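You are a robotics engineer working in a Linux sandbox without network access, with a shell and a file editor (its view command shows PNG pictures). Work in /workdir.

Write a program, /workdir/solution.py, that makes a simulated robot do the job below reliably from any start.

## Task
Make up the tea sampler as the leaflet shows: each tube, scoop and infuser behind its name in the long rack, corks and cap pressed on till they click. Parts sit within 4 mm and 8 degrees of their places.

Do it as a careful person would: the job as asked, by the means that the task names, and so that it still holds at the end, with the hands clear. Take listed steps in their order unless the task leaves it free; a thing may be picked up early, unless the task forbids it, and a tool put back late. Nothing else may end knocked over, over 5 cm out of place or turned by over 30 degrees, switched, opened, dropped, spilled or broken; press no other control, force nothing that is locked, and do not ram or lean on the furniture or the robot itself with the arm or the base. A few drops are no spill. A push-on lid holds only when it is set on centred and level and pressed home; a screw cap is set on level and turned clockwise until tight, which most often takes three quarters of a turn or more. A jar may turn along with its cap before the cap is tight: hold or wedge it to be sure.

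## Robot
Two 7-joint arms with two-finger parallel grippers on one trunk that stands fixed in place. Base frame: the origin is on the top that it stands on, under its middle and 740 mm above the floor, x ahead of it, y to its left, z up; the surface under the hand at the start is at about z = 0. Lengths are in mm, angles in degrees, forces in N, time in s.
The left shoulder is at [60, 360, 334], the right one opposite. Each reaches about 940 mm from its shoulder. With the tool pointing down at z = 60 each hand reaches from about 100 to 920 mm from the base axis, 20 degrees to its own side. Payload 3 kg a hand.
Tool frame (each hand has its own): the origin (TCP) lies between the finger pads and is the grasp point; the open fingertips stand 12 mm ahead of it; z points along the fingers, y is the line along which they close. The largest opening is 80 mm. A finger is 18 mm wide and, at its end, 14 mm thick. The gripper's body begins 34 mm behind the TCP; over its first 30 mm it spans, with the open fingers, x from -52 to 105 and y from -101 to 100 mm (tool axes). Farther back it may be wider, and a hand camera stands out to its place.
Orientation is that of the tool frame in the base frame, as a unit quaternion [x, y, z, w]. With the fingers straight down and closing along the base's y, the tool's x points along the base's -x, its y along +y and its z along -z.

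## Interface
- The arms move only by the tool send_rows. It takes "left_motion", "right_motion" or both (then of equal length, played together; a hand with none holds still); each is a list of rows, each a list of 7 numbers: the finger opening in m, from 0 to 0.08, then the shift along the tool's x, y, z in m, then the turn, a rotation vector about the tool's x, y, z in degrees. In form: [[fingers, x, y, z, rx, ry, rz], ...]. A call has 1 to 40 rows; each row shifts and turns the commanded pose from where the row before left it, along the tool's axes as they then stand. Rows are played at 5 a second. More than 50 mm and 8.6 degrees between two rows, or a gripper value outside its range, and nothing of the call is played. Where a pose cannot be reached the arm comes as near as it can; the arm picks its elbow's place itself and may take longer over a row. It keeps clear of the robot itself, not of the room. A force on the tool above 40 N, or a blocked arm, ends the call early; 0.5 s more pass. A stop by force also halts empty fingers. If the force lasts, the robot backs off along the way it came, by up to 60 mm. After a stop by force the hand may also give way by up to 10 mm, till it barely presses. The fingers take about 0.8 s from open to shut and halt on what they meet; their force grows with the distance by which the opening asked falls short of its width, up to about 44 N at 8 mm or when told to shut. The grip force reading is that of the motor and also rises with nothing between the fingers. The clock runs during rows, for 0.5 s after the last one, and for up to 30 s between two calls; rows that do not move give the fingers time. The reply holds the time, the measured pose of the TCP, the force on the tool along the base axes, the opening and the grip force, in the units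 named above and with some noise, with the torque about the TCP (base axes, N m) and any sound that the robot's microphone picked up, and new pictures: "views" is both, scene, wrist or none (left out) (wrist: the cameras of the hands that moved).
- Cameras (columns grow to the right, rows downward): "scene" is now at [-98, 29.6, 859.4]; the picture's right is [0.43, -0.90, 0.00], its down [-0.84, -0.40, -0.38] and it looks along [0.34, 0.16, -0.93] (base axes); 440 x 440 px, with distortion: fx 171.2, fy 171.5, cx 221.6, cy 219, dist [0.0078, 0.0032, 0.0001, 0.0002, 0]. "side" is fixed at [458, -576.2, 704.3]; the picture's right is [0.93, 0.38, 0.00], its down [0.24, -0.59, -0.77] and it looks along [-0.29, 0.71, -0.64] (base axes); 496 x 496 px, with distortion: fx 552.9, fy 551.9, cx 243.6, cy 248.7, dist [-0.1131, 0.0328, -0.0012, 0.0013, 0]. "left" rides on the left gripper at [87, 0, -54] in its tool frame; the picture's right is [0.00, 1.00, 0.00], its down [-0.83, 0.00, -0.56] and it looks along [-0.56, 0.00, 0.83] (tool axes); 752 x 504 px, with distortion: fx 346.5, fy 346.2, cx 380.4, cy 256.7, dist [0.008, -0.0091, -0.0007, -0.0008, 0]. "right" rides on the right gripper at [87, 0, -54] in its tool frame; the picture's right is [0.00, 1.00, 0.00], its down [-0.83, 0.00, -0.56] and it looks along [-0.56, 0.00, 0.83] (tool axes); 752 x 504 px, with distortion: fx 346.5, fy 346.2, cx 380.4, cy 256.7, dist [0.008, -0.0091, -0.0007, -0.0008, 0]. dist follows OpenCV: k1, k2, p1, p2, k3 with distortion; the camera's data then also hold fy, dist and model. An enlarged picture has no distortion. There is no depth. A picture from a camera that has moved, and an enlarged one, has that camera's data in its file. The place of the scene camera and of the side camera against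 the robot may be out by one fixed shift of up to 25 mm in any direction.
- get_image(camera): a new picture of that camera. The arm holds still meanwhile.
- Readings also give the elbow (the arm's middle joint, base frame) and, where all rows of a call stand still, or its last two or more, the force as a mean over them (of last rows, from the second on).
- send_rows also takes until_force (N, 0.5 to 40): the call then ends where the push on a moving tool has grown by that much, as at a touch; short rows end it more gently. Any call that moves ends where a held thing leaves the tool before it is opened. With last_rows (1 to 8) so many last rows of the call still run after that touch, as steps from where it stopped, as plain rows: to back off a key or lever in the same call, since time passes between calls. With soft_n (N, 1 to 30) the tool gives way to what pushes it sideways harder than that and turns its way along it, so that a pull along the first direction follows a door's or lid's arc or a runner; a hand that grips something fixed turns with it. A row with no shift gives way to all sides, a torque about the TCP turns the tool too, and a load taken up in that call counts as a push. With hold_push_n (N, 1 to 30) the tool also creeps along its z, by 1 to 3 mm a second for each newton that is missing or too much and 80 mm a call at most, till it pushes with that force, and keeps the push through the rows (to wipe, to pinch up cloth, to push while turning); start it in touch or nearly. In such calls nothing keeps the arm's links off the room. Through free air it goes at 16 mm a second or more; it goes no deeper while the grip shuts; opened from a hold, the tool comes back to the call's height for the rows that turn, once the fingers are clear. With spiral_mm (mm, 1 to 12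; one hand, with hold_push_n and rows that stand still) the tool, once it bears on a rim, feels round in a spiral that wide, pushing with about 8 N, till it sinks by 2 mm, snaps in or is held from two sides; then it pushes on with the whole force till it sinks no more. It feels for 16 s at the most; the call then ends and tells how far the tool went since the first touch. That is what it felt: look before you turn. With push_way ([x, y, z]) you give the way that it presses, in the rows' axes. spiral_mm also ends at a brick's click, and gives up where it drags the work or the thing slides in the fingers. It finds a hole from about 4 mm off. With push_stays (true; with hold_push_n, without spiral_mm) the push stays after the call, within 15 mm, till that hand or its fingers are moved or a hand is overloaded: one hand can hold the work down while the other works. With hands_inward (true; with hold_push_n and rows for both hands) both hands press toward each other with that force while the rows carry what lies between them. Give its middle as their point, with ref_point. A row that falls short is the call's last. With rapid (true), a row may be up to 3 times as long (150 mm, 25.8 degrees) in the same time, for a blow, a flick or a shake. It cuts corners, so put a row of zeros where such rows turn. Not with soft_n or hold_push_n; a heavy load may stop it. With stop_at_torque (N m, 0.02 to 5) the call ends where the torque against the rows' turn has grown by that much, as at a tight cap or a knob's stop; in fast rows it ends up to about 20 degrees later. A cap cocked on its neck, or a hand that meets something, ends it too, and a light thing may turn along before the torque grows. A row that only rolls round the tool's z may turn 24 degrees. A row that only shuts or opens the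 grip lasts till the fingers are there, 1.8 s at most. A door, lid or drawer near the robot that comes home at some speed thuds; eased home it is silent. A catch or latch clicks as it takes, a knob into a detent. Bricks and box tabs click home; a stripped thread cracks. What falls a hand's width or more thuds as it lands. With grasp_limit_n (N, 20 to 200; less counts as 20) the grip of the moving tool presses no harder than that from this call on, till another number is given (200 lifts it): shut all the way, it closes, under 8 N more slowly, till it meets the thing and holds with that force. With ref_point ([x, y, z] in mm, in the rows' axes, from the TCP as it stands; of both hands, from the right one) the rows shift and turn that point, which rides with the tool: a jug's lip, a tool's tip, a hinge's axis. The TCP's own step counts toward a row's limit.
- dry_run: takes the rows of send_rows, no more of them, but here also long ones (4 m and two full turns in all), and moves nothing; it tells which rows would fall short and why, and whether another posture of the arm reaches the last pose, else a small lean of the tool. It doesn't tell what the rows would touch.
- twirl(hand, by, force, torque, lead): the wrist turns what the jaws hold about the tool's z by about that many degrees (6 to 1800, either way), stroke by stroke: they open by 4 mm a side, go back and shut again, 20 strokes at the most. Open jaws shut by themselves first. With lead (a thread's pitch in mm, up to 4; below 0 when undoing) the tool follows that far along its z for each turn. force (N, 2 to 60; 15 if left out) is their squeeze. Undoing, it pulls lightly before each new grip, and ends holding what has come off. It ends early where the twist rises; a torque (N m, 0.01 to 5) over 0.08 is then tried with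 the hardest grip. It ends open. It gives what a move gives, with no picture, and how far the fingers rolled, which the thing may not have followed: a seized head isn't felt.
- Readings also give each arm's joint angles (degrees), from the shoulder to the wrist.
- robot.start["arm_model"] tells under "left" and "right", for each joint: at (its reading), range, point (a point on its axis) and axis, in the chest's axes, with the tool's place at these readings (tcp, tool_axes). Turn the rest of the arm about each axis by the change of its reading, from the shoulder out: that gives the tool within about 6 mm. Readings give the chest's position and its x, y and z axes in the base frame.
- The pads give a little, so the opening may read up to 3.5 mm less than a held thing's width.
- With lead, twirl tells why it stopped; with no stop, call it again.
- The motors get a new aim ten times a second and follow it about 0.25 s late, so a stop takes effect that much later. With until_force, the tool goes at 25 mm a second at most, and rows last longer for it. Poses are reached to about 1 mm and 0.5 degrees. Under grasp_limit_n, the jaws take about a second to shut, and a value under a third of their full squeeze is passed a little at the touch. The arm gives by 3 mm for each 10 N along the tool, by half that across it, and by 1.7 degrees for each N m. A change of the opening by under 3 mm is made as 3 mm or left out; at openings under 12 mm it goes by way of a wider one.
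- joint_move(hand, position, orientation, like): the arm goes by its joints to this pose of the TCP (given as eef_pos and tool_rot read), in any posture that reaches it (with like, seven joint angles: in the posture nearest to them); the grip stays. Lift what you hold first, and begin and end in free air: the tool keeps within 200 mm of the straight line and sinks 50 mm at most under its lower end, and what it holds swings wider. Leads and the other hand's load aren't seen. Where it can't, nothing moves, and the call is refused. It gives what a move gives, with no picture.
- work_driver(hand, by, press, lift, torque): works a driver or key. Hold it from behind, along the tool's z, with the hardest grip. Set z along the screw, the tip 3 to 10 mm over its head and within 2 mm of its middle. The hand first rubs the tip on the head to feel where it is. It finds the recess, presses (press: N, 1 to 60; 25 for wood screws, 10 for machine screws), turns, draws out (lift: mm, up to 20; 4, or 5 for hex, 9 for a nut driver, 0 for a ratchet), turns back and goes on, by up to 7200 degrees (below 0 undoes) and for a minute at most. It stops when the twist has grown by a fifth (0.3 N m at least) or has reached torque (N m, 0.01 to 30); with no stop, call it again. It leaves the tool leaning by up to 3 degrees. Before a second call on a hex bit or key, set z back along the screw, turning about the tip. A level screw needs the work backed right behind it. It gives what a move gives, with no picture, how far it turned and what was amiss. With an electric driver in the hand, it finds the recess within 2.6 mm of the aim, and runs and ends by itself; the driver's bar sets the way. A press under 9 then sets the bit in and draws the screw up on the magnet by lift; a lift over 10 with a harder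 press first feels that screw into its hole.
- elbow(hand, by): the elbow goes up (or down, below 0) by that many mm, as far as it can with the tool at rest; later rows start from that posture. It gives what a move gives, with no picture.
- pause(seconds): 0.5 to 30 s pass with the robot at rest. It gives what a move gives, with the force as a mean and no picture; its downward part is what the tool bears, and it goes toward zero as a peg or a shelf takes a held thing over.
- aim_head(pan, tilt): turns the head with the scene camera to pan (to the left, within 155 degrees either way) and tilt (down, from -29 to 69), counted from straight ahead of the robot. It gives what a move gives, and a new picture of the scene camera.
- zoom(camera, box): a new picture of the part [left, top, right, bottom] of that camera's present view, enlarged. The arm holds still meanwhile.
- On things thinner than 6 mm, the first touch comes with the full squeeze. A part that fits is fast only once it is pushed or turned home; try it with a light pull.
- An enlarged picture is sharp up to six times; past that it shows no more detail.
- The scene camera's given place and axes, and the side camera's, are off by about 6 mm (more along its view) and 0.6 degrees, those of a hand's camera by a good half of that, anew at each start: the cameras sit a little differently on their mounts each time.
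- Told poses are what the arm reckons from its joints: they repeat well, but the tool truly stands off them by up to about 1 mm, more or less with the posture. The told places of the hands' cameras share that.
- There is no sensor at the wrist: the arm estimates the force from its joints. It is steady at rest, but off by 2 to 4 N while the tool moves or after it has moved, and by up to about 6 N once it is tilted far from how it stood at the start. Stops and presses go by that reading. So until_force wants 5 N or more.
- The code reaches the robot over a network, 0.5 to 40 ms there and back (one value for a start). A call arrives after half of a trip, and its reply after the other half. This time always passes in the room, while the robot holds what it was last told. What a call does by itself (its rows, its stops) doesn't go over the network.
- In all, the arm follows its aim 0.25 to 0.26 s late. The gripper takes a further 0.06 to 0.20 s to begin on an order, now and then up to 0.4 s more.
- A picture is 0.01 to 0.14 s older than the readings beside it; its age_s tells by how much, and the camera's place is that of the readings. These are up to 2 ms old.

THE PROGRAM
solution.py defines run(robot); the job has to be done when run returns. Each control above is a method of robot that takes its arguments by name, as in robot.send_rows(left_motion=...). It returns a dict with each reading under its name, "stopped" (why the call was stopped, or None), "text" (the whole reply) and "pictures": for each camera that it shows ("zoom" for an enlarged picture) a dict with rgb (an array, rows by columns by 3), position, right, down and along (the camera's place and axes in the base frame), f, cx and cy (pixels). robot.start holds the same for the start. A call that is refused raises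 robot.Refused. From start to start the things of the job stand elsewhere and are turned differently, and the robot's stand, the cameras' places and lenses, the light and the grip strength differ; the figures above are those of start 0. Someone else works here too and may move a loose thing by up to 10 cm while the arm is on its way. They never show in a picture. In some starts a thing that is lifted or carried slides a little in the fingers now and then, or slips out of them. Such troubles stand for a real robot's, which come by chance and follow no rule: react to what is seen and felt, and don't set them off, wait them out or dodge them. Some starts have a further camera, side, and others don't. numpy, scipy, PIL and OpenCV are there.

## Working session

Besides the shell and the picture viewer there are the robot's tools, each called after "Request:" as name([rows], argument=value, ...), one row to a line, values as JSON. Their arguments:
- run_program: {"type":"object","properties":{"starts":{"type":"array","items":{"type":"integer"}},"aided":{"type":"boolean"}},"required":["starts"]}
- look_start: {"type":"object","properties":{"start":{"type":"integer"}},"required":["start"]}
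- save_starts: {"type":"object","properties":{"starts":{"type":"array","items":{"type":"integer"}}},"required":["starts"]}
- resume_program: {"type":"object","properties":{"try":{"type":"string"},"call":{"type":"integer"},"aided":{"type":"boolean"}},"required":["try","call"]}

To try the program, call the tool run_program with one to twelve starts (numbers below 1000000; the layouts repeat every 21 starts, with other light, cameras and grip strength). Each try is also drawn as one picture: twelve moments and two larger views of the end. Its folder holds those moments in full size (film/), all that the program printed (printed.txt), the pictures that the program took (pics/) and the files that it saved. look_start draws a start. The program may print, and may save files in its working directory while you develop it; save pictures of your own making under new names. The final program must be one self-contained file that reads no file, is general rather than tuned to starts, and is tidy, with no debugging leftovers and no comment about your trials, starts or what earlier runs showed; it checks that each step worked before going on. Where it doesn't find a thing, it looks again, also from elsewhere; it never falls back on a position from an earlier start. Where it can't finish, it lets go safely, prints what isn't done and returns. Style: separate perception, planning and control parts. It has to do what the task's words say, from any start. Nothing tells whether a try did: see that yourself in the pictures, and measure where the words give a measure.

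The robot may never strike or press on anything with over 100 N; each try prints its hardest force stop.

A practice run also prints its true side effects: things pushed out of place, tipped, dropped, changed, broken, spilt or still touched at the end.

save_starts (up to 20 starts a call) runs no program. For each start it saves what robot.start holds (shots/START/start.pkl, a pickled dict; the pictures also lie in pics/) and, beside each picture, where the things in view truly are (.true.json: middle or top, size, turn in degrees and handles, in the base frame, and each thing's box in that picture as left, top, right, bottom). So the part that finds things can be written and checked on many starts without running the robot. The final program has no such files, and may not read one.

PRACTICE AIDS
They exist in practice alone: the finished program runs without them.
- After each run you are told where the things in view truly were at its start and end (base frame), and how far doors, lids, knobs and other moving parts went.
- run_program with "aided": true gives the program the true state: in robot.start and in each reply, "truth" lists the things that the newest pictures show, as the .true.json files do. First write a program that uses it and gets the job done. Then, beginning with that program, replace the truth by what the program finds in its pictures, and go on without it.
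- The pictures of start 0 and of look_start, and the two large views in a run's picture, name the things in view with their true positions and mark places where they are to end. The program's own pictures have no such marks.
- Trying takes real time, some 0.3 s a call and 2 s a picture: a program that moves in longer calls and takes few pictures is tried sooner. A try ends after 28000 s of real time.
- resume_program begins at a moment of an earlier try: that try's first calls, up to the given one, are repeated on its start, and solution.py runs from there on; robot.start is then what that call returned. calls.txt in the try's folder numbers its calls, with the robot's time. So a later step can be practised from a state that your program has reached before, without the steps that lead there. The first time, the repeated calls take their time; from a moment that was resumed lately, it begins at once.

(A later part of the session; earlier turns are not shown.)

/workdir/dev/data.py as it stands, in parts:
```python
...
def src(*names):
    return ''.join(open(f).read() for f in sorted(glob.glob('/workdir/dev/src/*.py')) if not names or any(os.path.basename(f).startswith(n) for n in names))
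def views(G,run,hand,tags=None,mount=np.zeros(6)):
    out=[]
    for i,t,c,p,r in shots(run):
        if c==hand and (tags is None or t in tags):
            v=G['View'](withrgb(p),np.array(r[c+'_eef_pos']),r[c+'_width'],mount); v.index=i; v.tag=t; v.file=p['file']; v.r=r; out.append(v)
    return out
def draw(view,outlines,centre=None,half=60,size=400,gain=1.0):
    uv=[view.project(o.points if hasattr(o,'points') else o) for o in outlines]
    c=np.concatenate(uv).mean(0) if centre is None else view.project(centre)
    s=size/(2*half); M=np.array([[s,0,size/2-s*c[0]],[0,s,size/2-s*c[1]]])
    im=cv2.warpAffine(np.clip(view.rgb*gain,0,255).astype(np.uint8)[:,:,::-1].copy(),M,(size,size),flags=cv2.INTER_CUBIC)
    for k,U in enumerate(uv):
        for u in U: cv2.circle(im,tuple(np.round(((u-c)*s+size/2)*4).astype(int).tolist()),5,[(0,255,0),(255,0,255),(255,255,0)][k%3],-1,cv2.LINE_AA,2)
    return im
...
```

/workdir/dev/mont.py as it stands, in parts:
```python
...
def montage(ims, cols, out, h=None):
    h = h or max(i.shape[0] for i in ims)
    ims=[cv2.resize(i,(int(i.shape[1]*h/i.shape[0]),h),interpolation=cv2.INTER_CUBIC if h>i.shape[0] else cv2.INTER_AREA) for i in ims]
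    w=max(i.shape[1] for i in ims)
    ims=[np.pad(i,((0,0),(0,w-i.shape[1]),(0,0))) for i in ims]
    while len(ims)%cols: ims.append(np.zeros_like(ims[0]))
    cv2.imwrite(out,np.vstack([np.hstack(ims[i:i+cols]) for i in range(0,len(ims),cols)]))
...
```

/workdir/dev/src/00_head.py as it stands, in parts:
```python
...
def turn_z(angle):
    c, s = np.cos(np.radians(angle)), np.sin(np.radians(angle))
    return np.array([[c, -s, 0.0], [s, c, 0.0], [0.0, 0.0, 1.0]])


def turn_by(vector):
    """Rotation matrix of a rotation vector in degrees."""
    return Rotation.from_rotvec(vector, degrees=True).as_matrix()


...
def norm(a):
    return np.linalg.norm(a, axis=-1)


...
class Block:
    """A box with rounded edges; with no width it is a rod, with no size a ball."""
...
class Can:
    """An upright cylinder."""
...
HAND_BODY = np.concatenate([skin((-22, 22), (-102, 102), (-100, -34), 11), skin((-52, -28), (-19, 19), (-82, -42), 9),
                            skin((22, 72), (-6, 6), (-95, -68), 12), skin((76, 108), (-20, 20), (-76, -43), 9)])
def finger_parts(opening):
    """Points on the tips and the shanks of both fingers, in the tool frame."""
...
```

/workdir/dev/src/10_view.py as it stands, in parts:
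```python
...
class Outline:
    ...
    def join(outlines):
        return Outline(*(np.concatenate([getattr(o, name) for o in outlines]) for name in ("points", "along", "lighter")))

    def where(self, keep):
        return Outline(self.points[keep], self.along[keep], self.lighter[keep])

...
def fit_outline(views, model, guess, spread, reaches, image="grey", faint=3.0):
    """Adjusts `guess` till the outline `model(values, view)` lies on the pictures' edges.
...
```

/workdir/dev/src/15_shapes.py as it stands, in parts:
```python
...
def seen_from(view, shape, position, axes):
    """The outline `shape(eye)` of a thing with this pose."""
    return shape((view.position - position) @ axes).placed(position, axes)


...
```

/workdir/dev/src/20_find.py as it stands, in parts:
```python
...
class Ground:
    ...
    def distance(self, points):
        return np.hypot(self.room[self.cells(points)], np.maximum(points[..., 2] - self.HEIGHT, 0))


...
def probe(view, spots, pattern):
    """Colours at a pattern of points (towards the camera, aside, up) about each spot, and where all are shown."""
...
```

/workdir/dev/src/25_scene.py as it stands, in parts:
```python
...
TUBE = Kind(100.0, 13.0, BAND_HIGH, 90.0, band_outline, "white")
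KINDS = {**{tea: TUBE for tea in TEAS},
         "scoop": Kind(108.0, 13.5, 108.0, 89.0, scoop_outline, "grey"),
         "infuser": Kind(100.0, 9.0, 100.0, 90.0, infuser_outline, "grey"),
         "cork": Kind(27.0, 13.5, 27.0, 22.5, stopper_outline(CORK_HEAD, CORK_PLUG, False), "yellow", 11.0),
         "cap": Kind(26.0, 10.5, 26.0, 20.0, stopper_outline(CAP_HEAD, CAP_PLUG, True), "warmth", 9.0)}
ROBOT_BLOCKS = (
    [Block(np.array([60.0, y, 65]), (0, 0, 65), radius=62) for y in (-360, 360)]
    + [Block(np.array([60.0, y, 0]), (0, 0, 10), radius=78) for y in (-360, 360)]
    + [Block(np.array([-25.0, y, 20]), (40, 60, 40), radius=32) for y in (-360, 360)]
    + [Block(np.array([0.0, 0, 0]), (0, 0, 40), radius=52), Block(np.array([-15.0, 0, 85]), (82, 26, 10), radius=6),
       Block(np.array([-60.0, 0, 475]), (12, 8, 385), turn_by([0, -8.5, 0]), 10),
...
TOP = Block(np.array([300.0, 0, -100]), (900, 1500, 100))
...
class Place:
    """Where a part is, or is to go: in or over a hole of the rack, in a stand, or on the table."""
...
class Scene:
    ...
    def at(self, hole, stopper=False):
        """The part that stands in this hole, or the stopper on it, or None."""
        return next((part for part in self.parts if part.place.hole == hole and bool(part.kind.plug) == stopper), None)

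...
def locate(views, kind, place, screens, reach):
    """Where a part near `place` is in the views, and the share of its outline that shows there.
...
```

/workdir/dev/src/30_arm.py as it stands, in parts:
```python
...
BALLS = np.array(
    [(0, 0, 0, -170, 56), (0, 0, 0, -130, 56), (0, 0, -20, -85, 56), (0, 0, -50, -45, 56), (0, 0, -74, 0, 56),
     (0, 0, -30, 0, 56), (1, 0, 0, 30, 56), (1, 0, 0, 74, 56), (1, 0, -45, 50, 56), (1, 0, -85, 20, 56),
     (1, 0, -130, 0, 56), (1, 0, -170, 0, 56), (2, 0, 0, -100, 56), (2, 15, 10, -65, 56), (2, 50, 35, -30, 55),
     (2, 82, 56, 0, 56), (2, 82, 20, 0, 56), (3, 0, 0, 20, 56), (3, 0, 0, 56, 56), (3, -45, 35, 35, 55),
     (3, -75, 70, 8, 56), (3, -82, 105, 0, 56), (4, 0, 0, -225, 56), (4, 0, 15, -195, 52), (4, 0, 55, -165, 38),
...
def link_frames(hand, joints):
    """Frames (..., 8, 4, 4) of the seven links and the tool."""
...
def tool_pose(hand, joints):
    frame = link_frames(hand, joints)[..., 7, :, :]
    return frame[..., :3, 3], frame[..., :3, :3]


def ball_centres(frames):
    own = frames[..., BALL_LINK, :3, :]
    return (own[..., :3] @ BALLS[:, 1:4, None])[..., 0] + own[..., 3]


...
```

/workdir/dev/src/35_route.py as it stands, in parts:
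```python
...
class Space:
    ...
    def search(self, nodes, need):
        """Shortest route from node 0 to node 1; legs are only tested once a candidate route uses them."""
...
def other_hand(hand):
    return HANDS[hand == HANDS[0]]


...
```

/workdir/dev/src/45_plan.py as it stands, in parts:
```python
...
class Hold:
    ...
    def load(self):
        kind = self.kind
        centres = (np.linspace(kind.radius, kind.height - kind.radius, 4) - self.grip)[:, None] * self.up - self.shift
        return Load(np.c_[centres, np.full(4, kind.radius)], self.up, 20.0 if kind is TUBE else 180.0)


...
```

Request:
run_program(starts=[10,7,1])

```text
start 10: the program ran to its end; ended at 113 s after 342 calls; force stops 0; side effects: none; picture: runs/016_start10/film.png
truly, at the start (base frame, mm): sampler rack middle [288.0, -20.0, 21.0], turned -80.0 degrees; mint tube middle [314.0, -372.0, 56.0], turned -117.0 degrees; rose tube middle [252.0, 241.0, 56.0], turned -77.0 degrees; chamomile tube middle [379.0, -433.0, 56.0], turned -93.0 degrees; lavender tube middle [249.0, 357.0, 56.0], turned -103.0 degrees; marigold tube middle [311.0, -430.0, 56.0], turned -69.0 degrees; cornflower tube middle [317.0, 359.0, 56.0], turned -79.0 degrees; rosehip tube middle [251.0, 299.0, 56.0], turned -92.0 degrees; cinnamon tube middle [316.0, -314.0, 56.0], turned -108.0 degrees; tea scoop middle [319.0, 301.0, 60.0], turned -89.0 degrees; stick infuser middle [382.0, -375.0, 56.0], turned -92.0 degrees; cork stopper middle [144.0, 236.0, 14.0], turned 83.0 degrees; cork stopper middle [126.0, 181.0, 14.0], turned 156.0 degrees; cork stopper middle [99.0, -54.0, 14.0], turned -99.0 degrees; cork stopper middle [489.0, -274.0, 14.0], turned 23.0 degrees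; cork stopper middle [107.0, -122.0, 14.0], turned -12.0 degrees
truly, at the end (base frame, mm): sampler rack middle [288.0, -20.0, 21.0], turned -80.0 degrees; mint tube middle [314.0, -372.0, 56.0], turned -117.0 degrees; rose tube middle [252.0, 241.0, 56.0], turned -77.0 degrees; chamomile tube middle [379.0, -433.0, 56.0], turned -93.0 degrees; lavender tube middle [249.0, 357.0, 56.0], turned -103.0 degrees; marigold tube middle [311.0, -430.0, 56.0], turned -69.0 degrees; cornflower tube middle [317.0, 359.0, 56.0], turned -79.0 degrees; rosehip tube middle [251.0, 299.0, 56.0], turned -92.0 degrees; cinnamon tube middle [316.0, -314.0, 56.0], turned -108.0 degrees; tea scoop middle [319.0, 301.0, 60.0], turned -89.0 degrees; stick infuser middle [382.0, -375.0, 56.0], turned -92.0 degrees; cork stopper middle [144.0, 236.0, 14.0], turned 83.0 degrees; cork stopper middle [126.0, 181.0, 14.0], turned 156.0 degrees; cork stopper middle [99.0, -54.0, 14.0], turned -99.0 degrees; cork stopper middle [489.0, -274.0, 14.0], turned 23.0 degrees; cork stopper middle [107.0, -122.0, 14.0], turned -12.0 degrees
317
left hand would fall short: row 20, 21, 22, 23, 24, 25, 26, 27, 28, 29, 30, 31, 32, 33, 34, 35, 36, 37, 38, 39 (row 20: the arm would meet the robot's body; short by 6.0 mm and 0.0 degrees; no clear posture reaches the last pose from here)
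right hand would fall short: row 18, 19, 20, 21, 22, 23, 24, 25, 26, 27, 28, 29, 30, 31, 32, 33, 34, 35, 36, 37, 38, 39 (row 18: the arm would meet the robot's body; short by 7.0 mm and 0.0 degrees; no clear posture reaches the last pose from here)
real 532 cpu 22

start 7: the program ran to its end; ended at 110 s after 341 calls; force stops 0; side effects: none; picture: runs/016_start7/film.png
truly, at the start (base frame, mm): sampler rack middle [228.0, -20.0, 21.0], turned -83.0 degrees; mint tube middle [263.0, -346.0, 56.0], turned -124.0 degrees; rose tube middle [246.0, 235.0, 56.0], turned -90.0 degrees; chamomile tube middle [322.0, -413.0, 56.0], turned -100.0 degrees; lavender tube middle [271.0, 349.0, 56.0], turned -116.0 degrees; marigold tube middle [254.0, -403.0, 56.0], turned -76.0 degrees; cornflower tube middle [337.0, 334.0, 56.0], turned -92.0 degrees; rosehip tube middle [258.0, 292.0, 56.0], turned -105.0 degrees; cinnamon tube middle [272.0, -288.0, 56.0], turned -115.0 degrees; tea scoop middle [325.0, 278.0, 60.0], turned -102.0 degrees; stick infuser middle [330.0, -356.0, 56.0], turned -99.0 degrees; cork stopper middle [331.0, -35.0, 14.0], turned 81.0 degrees; cork stopper middle [455.0, -86.0, 14.0], turned 157.0 degrees; cork stopper middle [352.0, 147.0, 14.0], turned 90.0 degrees; cork stopper middle [419.0, -261.0, 14.0], turned 91.0 degrees; cork stopper middle [85.0, -125.0, 14.0], turned -17.0 degrees
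truly, at the end (base frame, mm): sampler rack middle [228.0, -20.0, 21.0], turned -83.0 degrees; mint tube middle [263.0, -346.0, 56.0], turned -124.0 degrees; rose tube middle [246.0, 235.0, 56.0], turned -90.0 degrees; chamomile tube middle [322.0, -413.0, 56.0], turned -100.0 degrees; lavender tube middle [271.0, 349.0, 56.0], turned -116.0 degrees; marigold tube middle [254.0, -403.0, 56.0], turned -76.0 degrees; cornflower tube middle [337.0, 334.0, 56.0], turned -92.0 degrees; rosehip tube middle [258.0, 292.0, 56.0], turned -105.0 degrees; cinnamon tube middle [272.0, -288.0, 56.0], turned -115.0 degrees; tea scoop middle [325.0, 278.0, 60.0], turned -102.0 degrees; stick infuser middle [330.0, -356.0, 56.0], turned -99.0 degrees; cork stopper middle [331.0, -35.0, 14.0], turned 81.0 degrees; cork stopper middle [455.0, -86.0, 14.0], turned 157.0 degrees; cork stopper middle [352.0, 147.0, 14.0], turned 90.0 degrees; cork stopper middle [419.0, -261.0, 14.0], turned 91.0 degrees; cork stopper middle [85.0, -125.0, 14.0], turned -17.0 degrees
316
left hand would fall short: row 24, 25, 26, 27, 28, 29, 30, 31, 32, 33, 34, 35, 36, 37, 38, 39 (row 24: the arm would meet the robot's body; short by 4.0 mm and 0.0 degrees; no clear posture reaches the last pose from here)
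right hand would fall short: row 22, 23, 24, 25, 26, 27, 28, 29, 30, 31, 32, 33, 34, 35, 36, 37, 38, 39 (row 22: the arm would meet the robot's body; short by 4.0 mm and 0.0 degrees; no clear posture reaches the last pose from here)
real 546 cpu 23

start 1: the program ran to its end; ended at 117 s after 334 calls; force stops 0; side effects: none; picture: runs/016_start1/film.png
truly, at the start (base frame, mm): sampler rack middle [266.0, 0.0, 21.0], turned -90.0 degrees; mint tube middle [314.0, -340.0, 56.0], turned -103.0 degrees; rose tube middle [309.0, 265.0, 56.0], turned -89.0 degrees; chamomile tube middle [392.0, -382.0, 56.0], turned -79.0 degrees; lavender tube middle [330.0, 379.0, 56.0], turned -115.0 degrees; marigold tube middle [326.0, -397.0, 56.0], turned -55.0 degrees; cornflower tube middle [397.0, 367.0, 56.0], turned -91.0 degrees; rosehip tube middle [320.0, 322.0, 56.0], turned -104.0 degrees; cinnamon tube middle [302.0, -283.0, 56.0], turned -94.0 degrees; tea scoop middle [387.0, 310.0, 60.0], turned -101.0 degrees; stick infuser middle [380.0, -326.0, 56.0], turned -78.0 degrees; cork stopper middle [227.0, 302.0, 14.0], turned -173.0 degrees; cork stopper middle [467.0, 384.0, 14.0], turned 87.0 degrees; cork stopper middle [394.0, 151.0, 14.0], turned -130.0 degrees; cork stopper middle [80.0, 136.0, 14.0], turned 129.0 degrees; cork stopper middle [146.0, 147.0, 14.0], turned 110.0 degrees
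truly, at the end (base frame, mm): sampler rack middle [266.0, 0.0, 21.0], turned -90.0 degrees; mint tube middle [314.0, -340.0, 56.0], turned -103.0 degrees; rose tube middle [309.0, 265.0, 56.0], turned -89.0 degrees; chamomile tube middle [392.0, -382.0, 56.0], turned -79.0 degrees; lavender tube middle [330.0, 379.0, 56.0], turned -115.0 degrees; marigold tube middle [326.0, -397.0, 56.0], turned -55.0 degrees; cornflower tube middle [397.0, 367.0, 56.0], turned -91.0 degrees; rosehip tube middle [320.0, 322.0, 56.0], turned -104.0 degrees; cinnamon tube middle [302.0, -283.0, 56.0], turned -94.0 degrees; tea scoop middle [387.0, 310.0, 60.0], turned -101.0 degrees; stick infuser middle [380.0, -326.0, 56.0], turned -78.0 degrees; cork stopper middle [227.0, 302.0, 14.0], turned -173.0 degrees; cork stopper middle [467.0, 384.0, 14.0], turned 87.0 degrees; cork stopper middle [394.0, 151.0, 14.0], turned -130.0 degrees; cork stopper middle [80.0, 136.0, 14.0], turned 129.0 degrees; cork stopper middle [146.0, 147.0, 14.0], turned 110.0 degrees
309
left hand would fall short: row 9, 10, 11, 12, 13, 14, 15, 16, 17, 18, 19, 20, 21, 22, 23, 24, 25, 26, 27, 28, 29, 30, 31, 32, 33, 34, 35, 36, 37, 38, 39 (row 9: the arm would meet the robot's body; short by 6.0 mm and 0.0 degrees; no clear posture reaches the last pose from here)
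right hand would fall short: row 29, 30, 31, 32, 33, 34, 35, 36, 37, 38, 39 (row 29: the arm would meet the robot's body; short by 7.0 mm and 0.0 degrees; no clear posture reaches the last pose from here)
real 542 cpu 23
```

```bash
cd /workdir && cat > dev/an14.py <<'E'
import sys,re,collections; sys.path.insert(0,'dev')
from data import *
exec(src()); np.set_printoptions(precision=0,suppress=True,linewidth=200)
D=[]; why=collections.Counter()
for f in glob.glob('runs/016_*/probe.pkl'):
    for h,oq,fine,op,text in pickle.load(open(f,'rb')):
        m=re.search(r'\(row (\d+): ([^;]*);',text)
        if not m: why['free']+=1; D.append((h,oq,fine[-1],op,'free',fine)); continue
        k=int(m.group(1)); why[m.group(2)[:60]+(' first' if k==1 else '')]+=1
        if k>1: D.append((h,oq,(fine[k-2]+fine[k-1])/2,op,m.group(2),fine[:k-1]))
print(why); pickle.dump(D,open('dev/probes.pkl','wb'))
names=['col','col','foot','foot','back','back','post','plate','mast','head']
R=collections.defaultdict(list)
for h,oq,q,op,w,_ in D:
    if 'body' not in w: continue
    p,A=tool_pose(h,q); P=np.r_[HAND_BODY,np.concatenate(finger_parts(op*1000))]; X=P@A.T+p
    d=np.array([b.distance(X) for b in ROBOT_BLOCKS]); i,j=np.unravel_index(d.argmin(),d.shape)
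    part='finger' if j>=len(HAND_BODY) else 'bump' if P[j,0]<-25 else 'camera' if P[j,0]>25 else 'body'
    own='own' if np.sign(p[1])==(1 if h=='left' else -1) else 'cross'
    R[names[i],own if i<6 else '',part].append(d[i,j])
for k in sorted(R): print(k,len(R[k]),np.percentile(R[k],[0,10,50,90,100]))
E
python3 dev/an14.py
```

```text
Counter({"the arm would meet the robot's body": 522, "the arm would meet the robot's body first": 140, 'the arm would meet the other arm first': 117, 'free': 84, 'the arm would meet the other arm': 70, 'joint 4 at its end (1 is at the shoulder)': 8, 'joint 4, 7 at its end (1 is at the shoulder)': 1})
('back', 'cross', 'body') 23 [-12.  -0.  17.  34.  36.]
('back', 'cross', 'bump') 1 [22. 22. 22. 22. 22.]
('back', 'cross', 'camera') 2 [10. 10. 12. 15. 15.]
('back', 'cross', 'finger') 2 [21. 22. 25. 27. 28.]
('col', 'cross', 'body') 76 [18. 30. 35. 39. 50.]
('col', 'cross', 'bump') 14 [28. 34. 40. 46. 57.]
('col', 'cross', 'camera') 30 [ 5. 23. 27. 31. 33.]
('col', 'cross', 'finger') 10 [36. 37. 40. 50. 51.]
('col', 'own', 'body') 7 [21. 24. 39. 47. 54.]
('col', 'own', 'camera') 66 [14. 19. 25. 30. 38.]
('col', 'own', 'finger') 21 [25. 29. 40. 50. 50.]
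('foot', 'cross', 'body') 42 [26. 27. 30. 35. 39.]
('foot', 'cross', 'bump') 2 [38. 42. 58. 73. 77.]
('foot', 'cross', 'camera') 9 [19. 22. 30. 35. 37.]
('foot', 'cross', 'finger') 12 [21. 22. 29. 35. 36.]
('foot', 'own', 'body') 20 [22. 24. 27. 30. 31.]
('foot', 'own', 'finger') 24 [11. 17. 26. 31. 36.]
('mast', '', 'body') 22 [-15. -13.  -9.  -6.  -3.]
('mast', '', 'bump') 3 [-3. -1.  5. 55. 68.]
('mast', '', 'camera') 2 [-18. -18. -17. -17. -17.]
('plate', '', 'body') 55 [-16. -15. -13.   6.  30.]
('plate', '', 'bump') 29 [-16. -16. -14.  39.  62.]
('plate', '', 'camera') 10 [-15. -15. -14. -10.  -5.]
('plate', '', 'finger') 10 [-15. -15. -11.   1.   4.]
('post', '', 'body') 19 [-22. -21. -17. -15.   0.]
('post', '', 'bump') 4 [-17. -17. -15. -13. -13.]
('post', '', 'camera') 4 [-18. -18. -17. -15. -14.]
('post', '', 'finger') 3 [0. 0. 2. 4. 4.]
```

```bash
cd /workdir && cat > dev/an15.py <<'E'
import sys,re,collections; sys.path.insert(0,'dev')
from data import *
exec(src()); np.set_printoptions(precision=0,suppress=True,linewidth=200)
D=pickle.load(open('dev/probes.pkl','rb'))
P=np.r_[HAND_BODY,np.concatenate(finger_parts(35))]
# carve: minimum radius reached by any free hand point, per height and bearing (mirrored to the left base)
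Z=np.arange(0,300,20); B=np.arange(-150,151,30); 
for name,sel in (('body',(np.abs(P[:,0])<23)&(P[:,2]<-33)),('bump',P[:,0]<-25),('camera',P[:,0]>70),('finger',P[:,2]>-30)):
  M=np.full((len(Z),len(B)),999.)
  for h,oq,q,op,w,free in D:
    p,A=tool_pose(h,free[-1]); X=P[sel]@A.T+p
    if abs(p[1])<130: continue
    X=X*[1,np.sign(p[1]),1]-[60,360,0]; r=norm(X[:,:2]); b=np.degrees(np.arctan2(X[:,1],X[:,0]))
    iz=(X[:,2]//20).astype(int); ib=np.round((b+150)/30).astype(int); ok=(iz>=0)&(iz<len(Z))&(ib>=0)&(ib<len(B))
    np.minimum.at(M,(iz[ok],ib[ok]),r[ok])
  print(name,B)
  for z,m in list(zip(Z,M))[::-1]:
    if m.min()<200: print('%4d'%z,' '.join('%4d'%x if x<200 else '   .' for x in m))
E
python3 dev/an15.py
```

```text
body [-150 -120  -90  -60  -30    0   30   60   90  120  150]
 240    .  134  105  124   71   67   95    .    .    .    .
 220    .  110   77   68   60   54   59  167  167    .    .
 200    .  104   78   67   63   57   63  149  150    .    .
 180    .  101   75   67   63   59   69  125  125    .    .
 160    .   98   83   67   65   62   79  116  117    .    .
 140    .   97   92   86   89   72   88  115  124    .    .
 120    .   98   94   94   97   94   97  102  129    .    .
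 100    .   95   93   96   95   97   89  105  142    .    .
  80    .   97   94   97   93   95   85  112  126    .    .
  60    .   91   92   92   90   89   87   88  127    .    .
  40    .   97   95   99   95   94   93   95  134    .    .
  20    .    .  121  108  105  102  100  109  147    .    .
bump [-150 -120  -90  -60  -30    0   30   60   90  120  150]
 220    .    .  111  100   95   97  151    .    .    .    .
 200    .    .  109   94   86   92  151    .    .    .    .
 180    .  150  102   91   86   92  143    .    .    .    .
 160    .  104   91   92   90  106  179  179    .    .    .
 140    .  101   88   89  100  101  154  154    .    .    .
 120    .   97   99  101  103   99  106  158    .    .    .
 100    .  124  109  104  103   99  106  158    .    .    .
  80    .  111  105  100  100   98  100  165    .    .    .
  60    .  124  110  104  102  100  120  168    .    .    .
  40    .  151  127  111  113  109  172  155    .    .    .
  20    .    .  168  164  164  160  156  161    .    .    .
   0    .    .  191  168  173  168  163  171    .    .    .
camera [-150 -120  -90  -60  -30    0   30   60   90  120  150]
 260    .    .  138   97   84    .   86   86  104    .    .
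 240    .    .   53   52   57   64   73   73   85    .    .
 220    .  149   45   45   48   64   82   82   98    .    .
 200    .  128   43   48   61   66   74   74    .    .    .
 180    .  106   60   59   58   67   76   79    .    .    .
 160    .   89   57   66   65   68   76   74    .    .    .
 140    .   72   65   72   88   87   88   79  120    .    .
 120    .   91   90   87   85   84   80   78  100    .    .
 100    .  114   91   90   93   88   87   89  129    .    .
  80    .  112   91  100   92   91  101    .    .    .    .
  60    .    .  122  102   97   99  102    .    .    .    .
  40    .    .  156   98   94  101  106    .    .    .    .
  20    .    .  156  103   98  112  134    .    .    .    .
   0    .    .  156  133  105  122    .    .    .    .    .
finger [-150 -120  -90  -60  -30    0   30   60   90  120  150]
 160    .  134  129  119  109  115  122  115  144    .    .
 140    .  175  125  110  106  106   98   92  122    .    .
 120    .  125  119  106  102  101   95   88  120    .    .
 100    .  134  108  103  101   99   94   91    .    .    .
  80    .  146  102  104  100  102  100   94    .    .    .
  60    .  142   98   98  102   99   93   94  110    .    .
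  40    .  159  119  115  110  101   92   90   95    .    .
  20    .  150  106   99  100   95   89   92  104    .    .
   0    .  149  111  102  104   99   94   97    .    .    .
```

```bash
cd /workdir && cat > dev/an16.py <<'E'
import sys,re,collections; sys.path.insert(0,'dev')
from data import *
exec(src()); np.set_printoptions(precision=1,suppress=True,linewidth=200)
D=pickle.load(open('dev/probes.pkl','rb'))
S=[]
for h,oq,q,op,w,free in D:
    p,A=tool_pose(h,q); P=np.r_[HAND_BODY,np.concatenate(finger_parts(op*1000))]
    if abs(p[1])>150 and 'body' in w: S.append((P@A.T+p)*[1,np.sign(p[1]),1])
S=np.array(S); part=np.where(P[:,2]>-33.9,0,np.where(P[:,0]<-25,1,np.where(P[:,0]>25,2,3))); part[len(HAND_BODY):]=0
def shapes(x): return [Block(np.array([60+x[0],360,0]),(0,0,x[1]),radius=x[2]),Block(np.array([x[3],360,0]),(40,x[4],x[5]),radius=x[6])]
def shapes2(x): return [Can(np.array([60+x[0],360,0]),0,x[1],x[2]-x[7]),Block(np.array([x[3],360,0]),(40,x[4],x[5]),radius=x[6]-x[7])]
for f,x0 in ((shapes,[0,100,100,-25,60,40,40,0,0,0,0]),(shapes2,[0,130,100,-25,60,40,40,20,0,0,0])):
    def res(x,full=False):
        d=np.min([b.distance(S) for b in f(x)],0)-x[7]*(f is shapes2)-np.r_[x[8:11],0][part]
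        return (d.min(1),part[d.argmin(1)]) if full else np.r_[d.min(1),.02*(x-x0)]
    r=least_squares(res,np.array(x0,float),loss='soft_l1',f_scale=3,diff_step=1e-3,x_scale=1); d,pt=res(r.x,True); print(r.x,np.percentile(d,[0,5,25,50,75,95,100]))
    for k in range(4): print('  ',k,(pt==k).sum(),np.percentile(d[pt==k],[0,5,25,50,75,95,100]))
# other arm stops
G=[]
for h,oq,q,op,w,free in D:
    if 'other' in w:
        c=ball_centres(link_frames(h,q)); o=ball_centres(link_frames(other_hand(h),oq)); g=norm(c[:,None]-o)-BALLS[:,4,None]-BALLS[:,4]; i,j=np.unravel_index(g.argmin(),g.shape); G.append((i,j,g.min()))
G=np.array(G); print('other',np.percentile(G[:,2],[0,5,25,50,75,95,100]))
for i in np.unique(G[:,0]): print(int(i),BALLS[int(i)],np.sort(G[G[:,0]==i,2]).round(),set(G[G[:,0]==i,1].astype(int).tolist()))
E
python3 dev/an16.py
```

```text
[ -0.8 124.   96.6  -1.   51.8  39.3  33.2  -0.    6.    4.3  -8.1] [-20.1  -8.1  -3.   -0.1   3.4  10.   70.2]
   0 63 [-14.6 -12.3  -3.7  -0.1   4.1  10.7  70.2]
   1 27 [-9.5 -7.7 -2.  -0.1  2.4 15.2 44.5]
   2 96 [-20.1  -7.5  -2.5   0.    2.7   8.4  23.3]
   3 173 [-12.6  -7.1  -3.   -0.    3.5   7.8  44.9]
[ -0.7 176.8  96.6 -16.5  56.8  36.4  36.  -32.7   7.5   4.6  -8. ] [-15.6  -6.3  -2.6  -0.1   3.2  10.4  68.5]
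   0 69 [-15.6 -10.2  -3.4   0.1   3.5  13.   68.5]
   1 27 [-6.  -4.2 -2.3 -0.1  2.1 14.9 44.1]
   2 94 [-7.3 -4.9 -2.1 -0.1  2.5 10.4 23.1]
   3 169 [-12.7  -7.   -2.8   0.    3.4   7.8  44.6]
other [-38.3 -30.5  -6.3   2.1   9.1  16.5  29.7]
26 [  4.   0.  88. -95.  32.] [1.] {7}
27 [  4.   0.  92. -60.  35.] [-12. -10.  -6.] {7}
28 [ 4.  0. 82.  0. 50.] [-38. -35. -33. -31. -30. -28. -26. -26. -21. -20. -10.  -9.  -9.  -7.  -2.  -2.  -1.   1.   2.   4.   5.   6.  16.  19.] {1, 6, 7}
29 [ 4.  0. 35.  0. 50.] [9.] {7}
32 [  5.  88. -10.   0.  46.] [-1.  5. 12. 14. 15. 16. 30.] {7}
33 [ 5. 88. 38.  0. 46.] [-6. -4. -3. -2. -1. -1. -0. -0.  1.  1.  2.  3.  3.  3.  4.  6.  7.  7.  8.  9.  9. 10. 12. 12. 13. 13. 15. 16. 17. 20.] {2, 7}
35 [  7.   0. -80. -56.  27.] [10.] {1}
46 [   7.    0.   70. -122.   24.] [6.] {7}
48 [  7.  90.   0. -58.  22.] [-11.   2.] {1}
```

```bash
cd /workdir && grep calibrated -A1 runs/015_start2/notes.txt runs/015_start7/notes.txt; cat > dev/an17.py <<'E'
import sys,re; sys.path.insert(0,'dev')
from data import *; from mont import montage
exec(src()); np.set_printoptions(precision=2,suppress=True,linewidth=200)
def mounts(run):
    t=open(run+'/notes.txt').read(); m=re.findall(r'calibrated \[([^\]]*)\]',t); return {h:np.array(x.split(),float)[:6] for h,x in zip(('right','left'),m)}
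ims=[]
run='runs/015_start2'; V=[v for v in views(globals(),run,'left',None,mounts(run)['left']) if v.index in (64,65)]
for v in V:
    for g in ([332,489,6],[334,486,6]):
        pl,s=locate([v],TUBE,Place(np.array(g,float)),[TOP],3.5); print(pl.foot,s)
    ims.append(draw(v,[seen_from(v,band_outline,np.array([334,486,6.]),np.eye(3))],half=60,gain=1.5))
    w=v.rgb; v.rgb=np.repeat(v.white[...,None],3,2); ims.append(draw(v,[seen_from(v,band_outline,pl.foot,np.eye(3))],half=60,gain=2)); v.rgb=w
run='runs/015_start7'; V=[v for v in views(globals(),run,'left',None,mounts(run)['left']) if v.index in (512,513)]
K=KINDS['cap']
def m(x,v): return seen_from(v,K.outline,x[:3],turn_z(x[3])@turn_by([0,x[4],0]))
for t in (90,80,70):
    f=fit_outline(V,m,[106,-175,9,181,t],[4,4,3,20,20],(8,6,4,2,2),'warmth'); print(f)
for v in V: ims+=[draw(v,[m(np.array([106,-175,10.5,181,90]),v)],half=50,gain=1.5),draw(v,[m(f.values,v)],half=50,gain=1.5)]
montage(ims,4,'v/a.png')
E
python3 dev/an17.py
```

```text
runs/015_start2/notes.txt:26 calibrated [-2.700e+00 -2.200e+00  5.000e-01 -2.000e-01  3.000e-01  1.000e-01
runs/015_start2/notes.txt-  3.081e+02  2.238e+02 -8.760e+01] 1.0
--
runs/015_start2/notes.txt:37 calibrated [-3.200e+00 -9.500e+00 -4.200e+00 -7.000e-01  9.000e-01 -2.000e-01
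runs/015_start2/notes.txt-  3.067e+02  2.244e+02 -8.750e+01] 0.51
--
runs/015_start7/notes.txt:27 calibrated [ 1.000e+00 -1.500e+00  6.500e+00 -2.000e-01  1.000e-01  0.000e+00
runs/015_start7/notes.txt-  2.279e+02 -1.960e+01 -8.260e+01] 0.99
--
runs/015_start7/notes.txt:39 calibrated [ 1.100e+00  1.000e-01 -3.200e+00 -7.000e-01  1.000e-01  1.000e-01
runs/015_start7/notes.txt-  2.281e+02 -1.920e+01 -8.250e+01] 0.99
[331.31 489.73   6.02] 0.25925925925925924
[332.63 486.99   6.02] 0.37037037037037035
[333.45 491.44   6.06] 0.35185185185185186
[332.99 487.28   6.05] 0.1111111111111111
Fit(values=array([ 104.37, -174.82,    7.29,  189.87,   93.82]), support=np.float64(0.4895833333333333))
Fit(values=array([ 104.55, -174.96,    6.98,  187.46,   88.51]), support=np.float64(0.40625))
Fit(values=array([ 104.7 , -175.09,    8.06,  174.88,   62.9 ]), support=np.float64(0.375))
```

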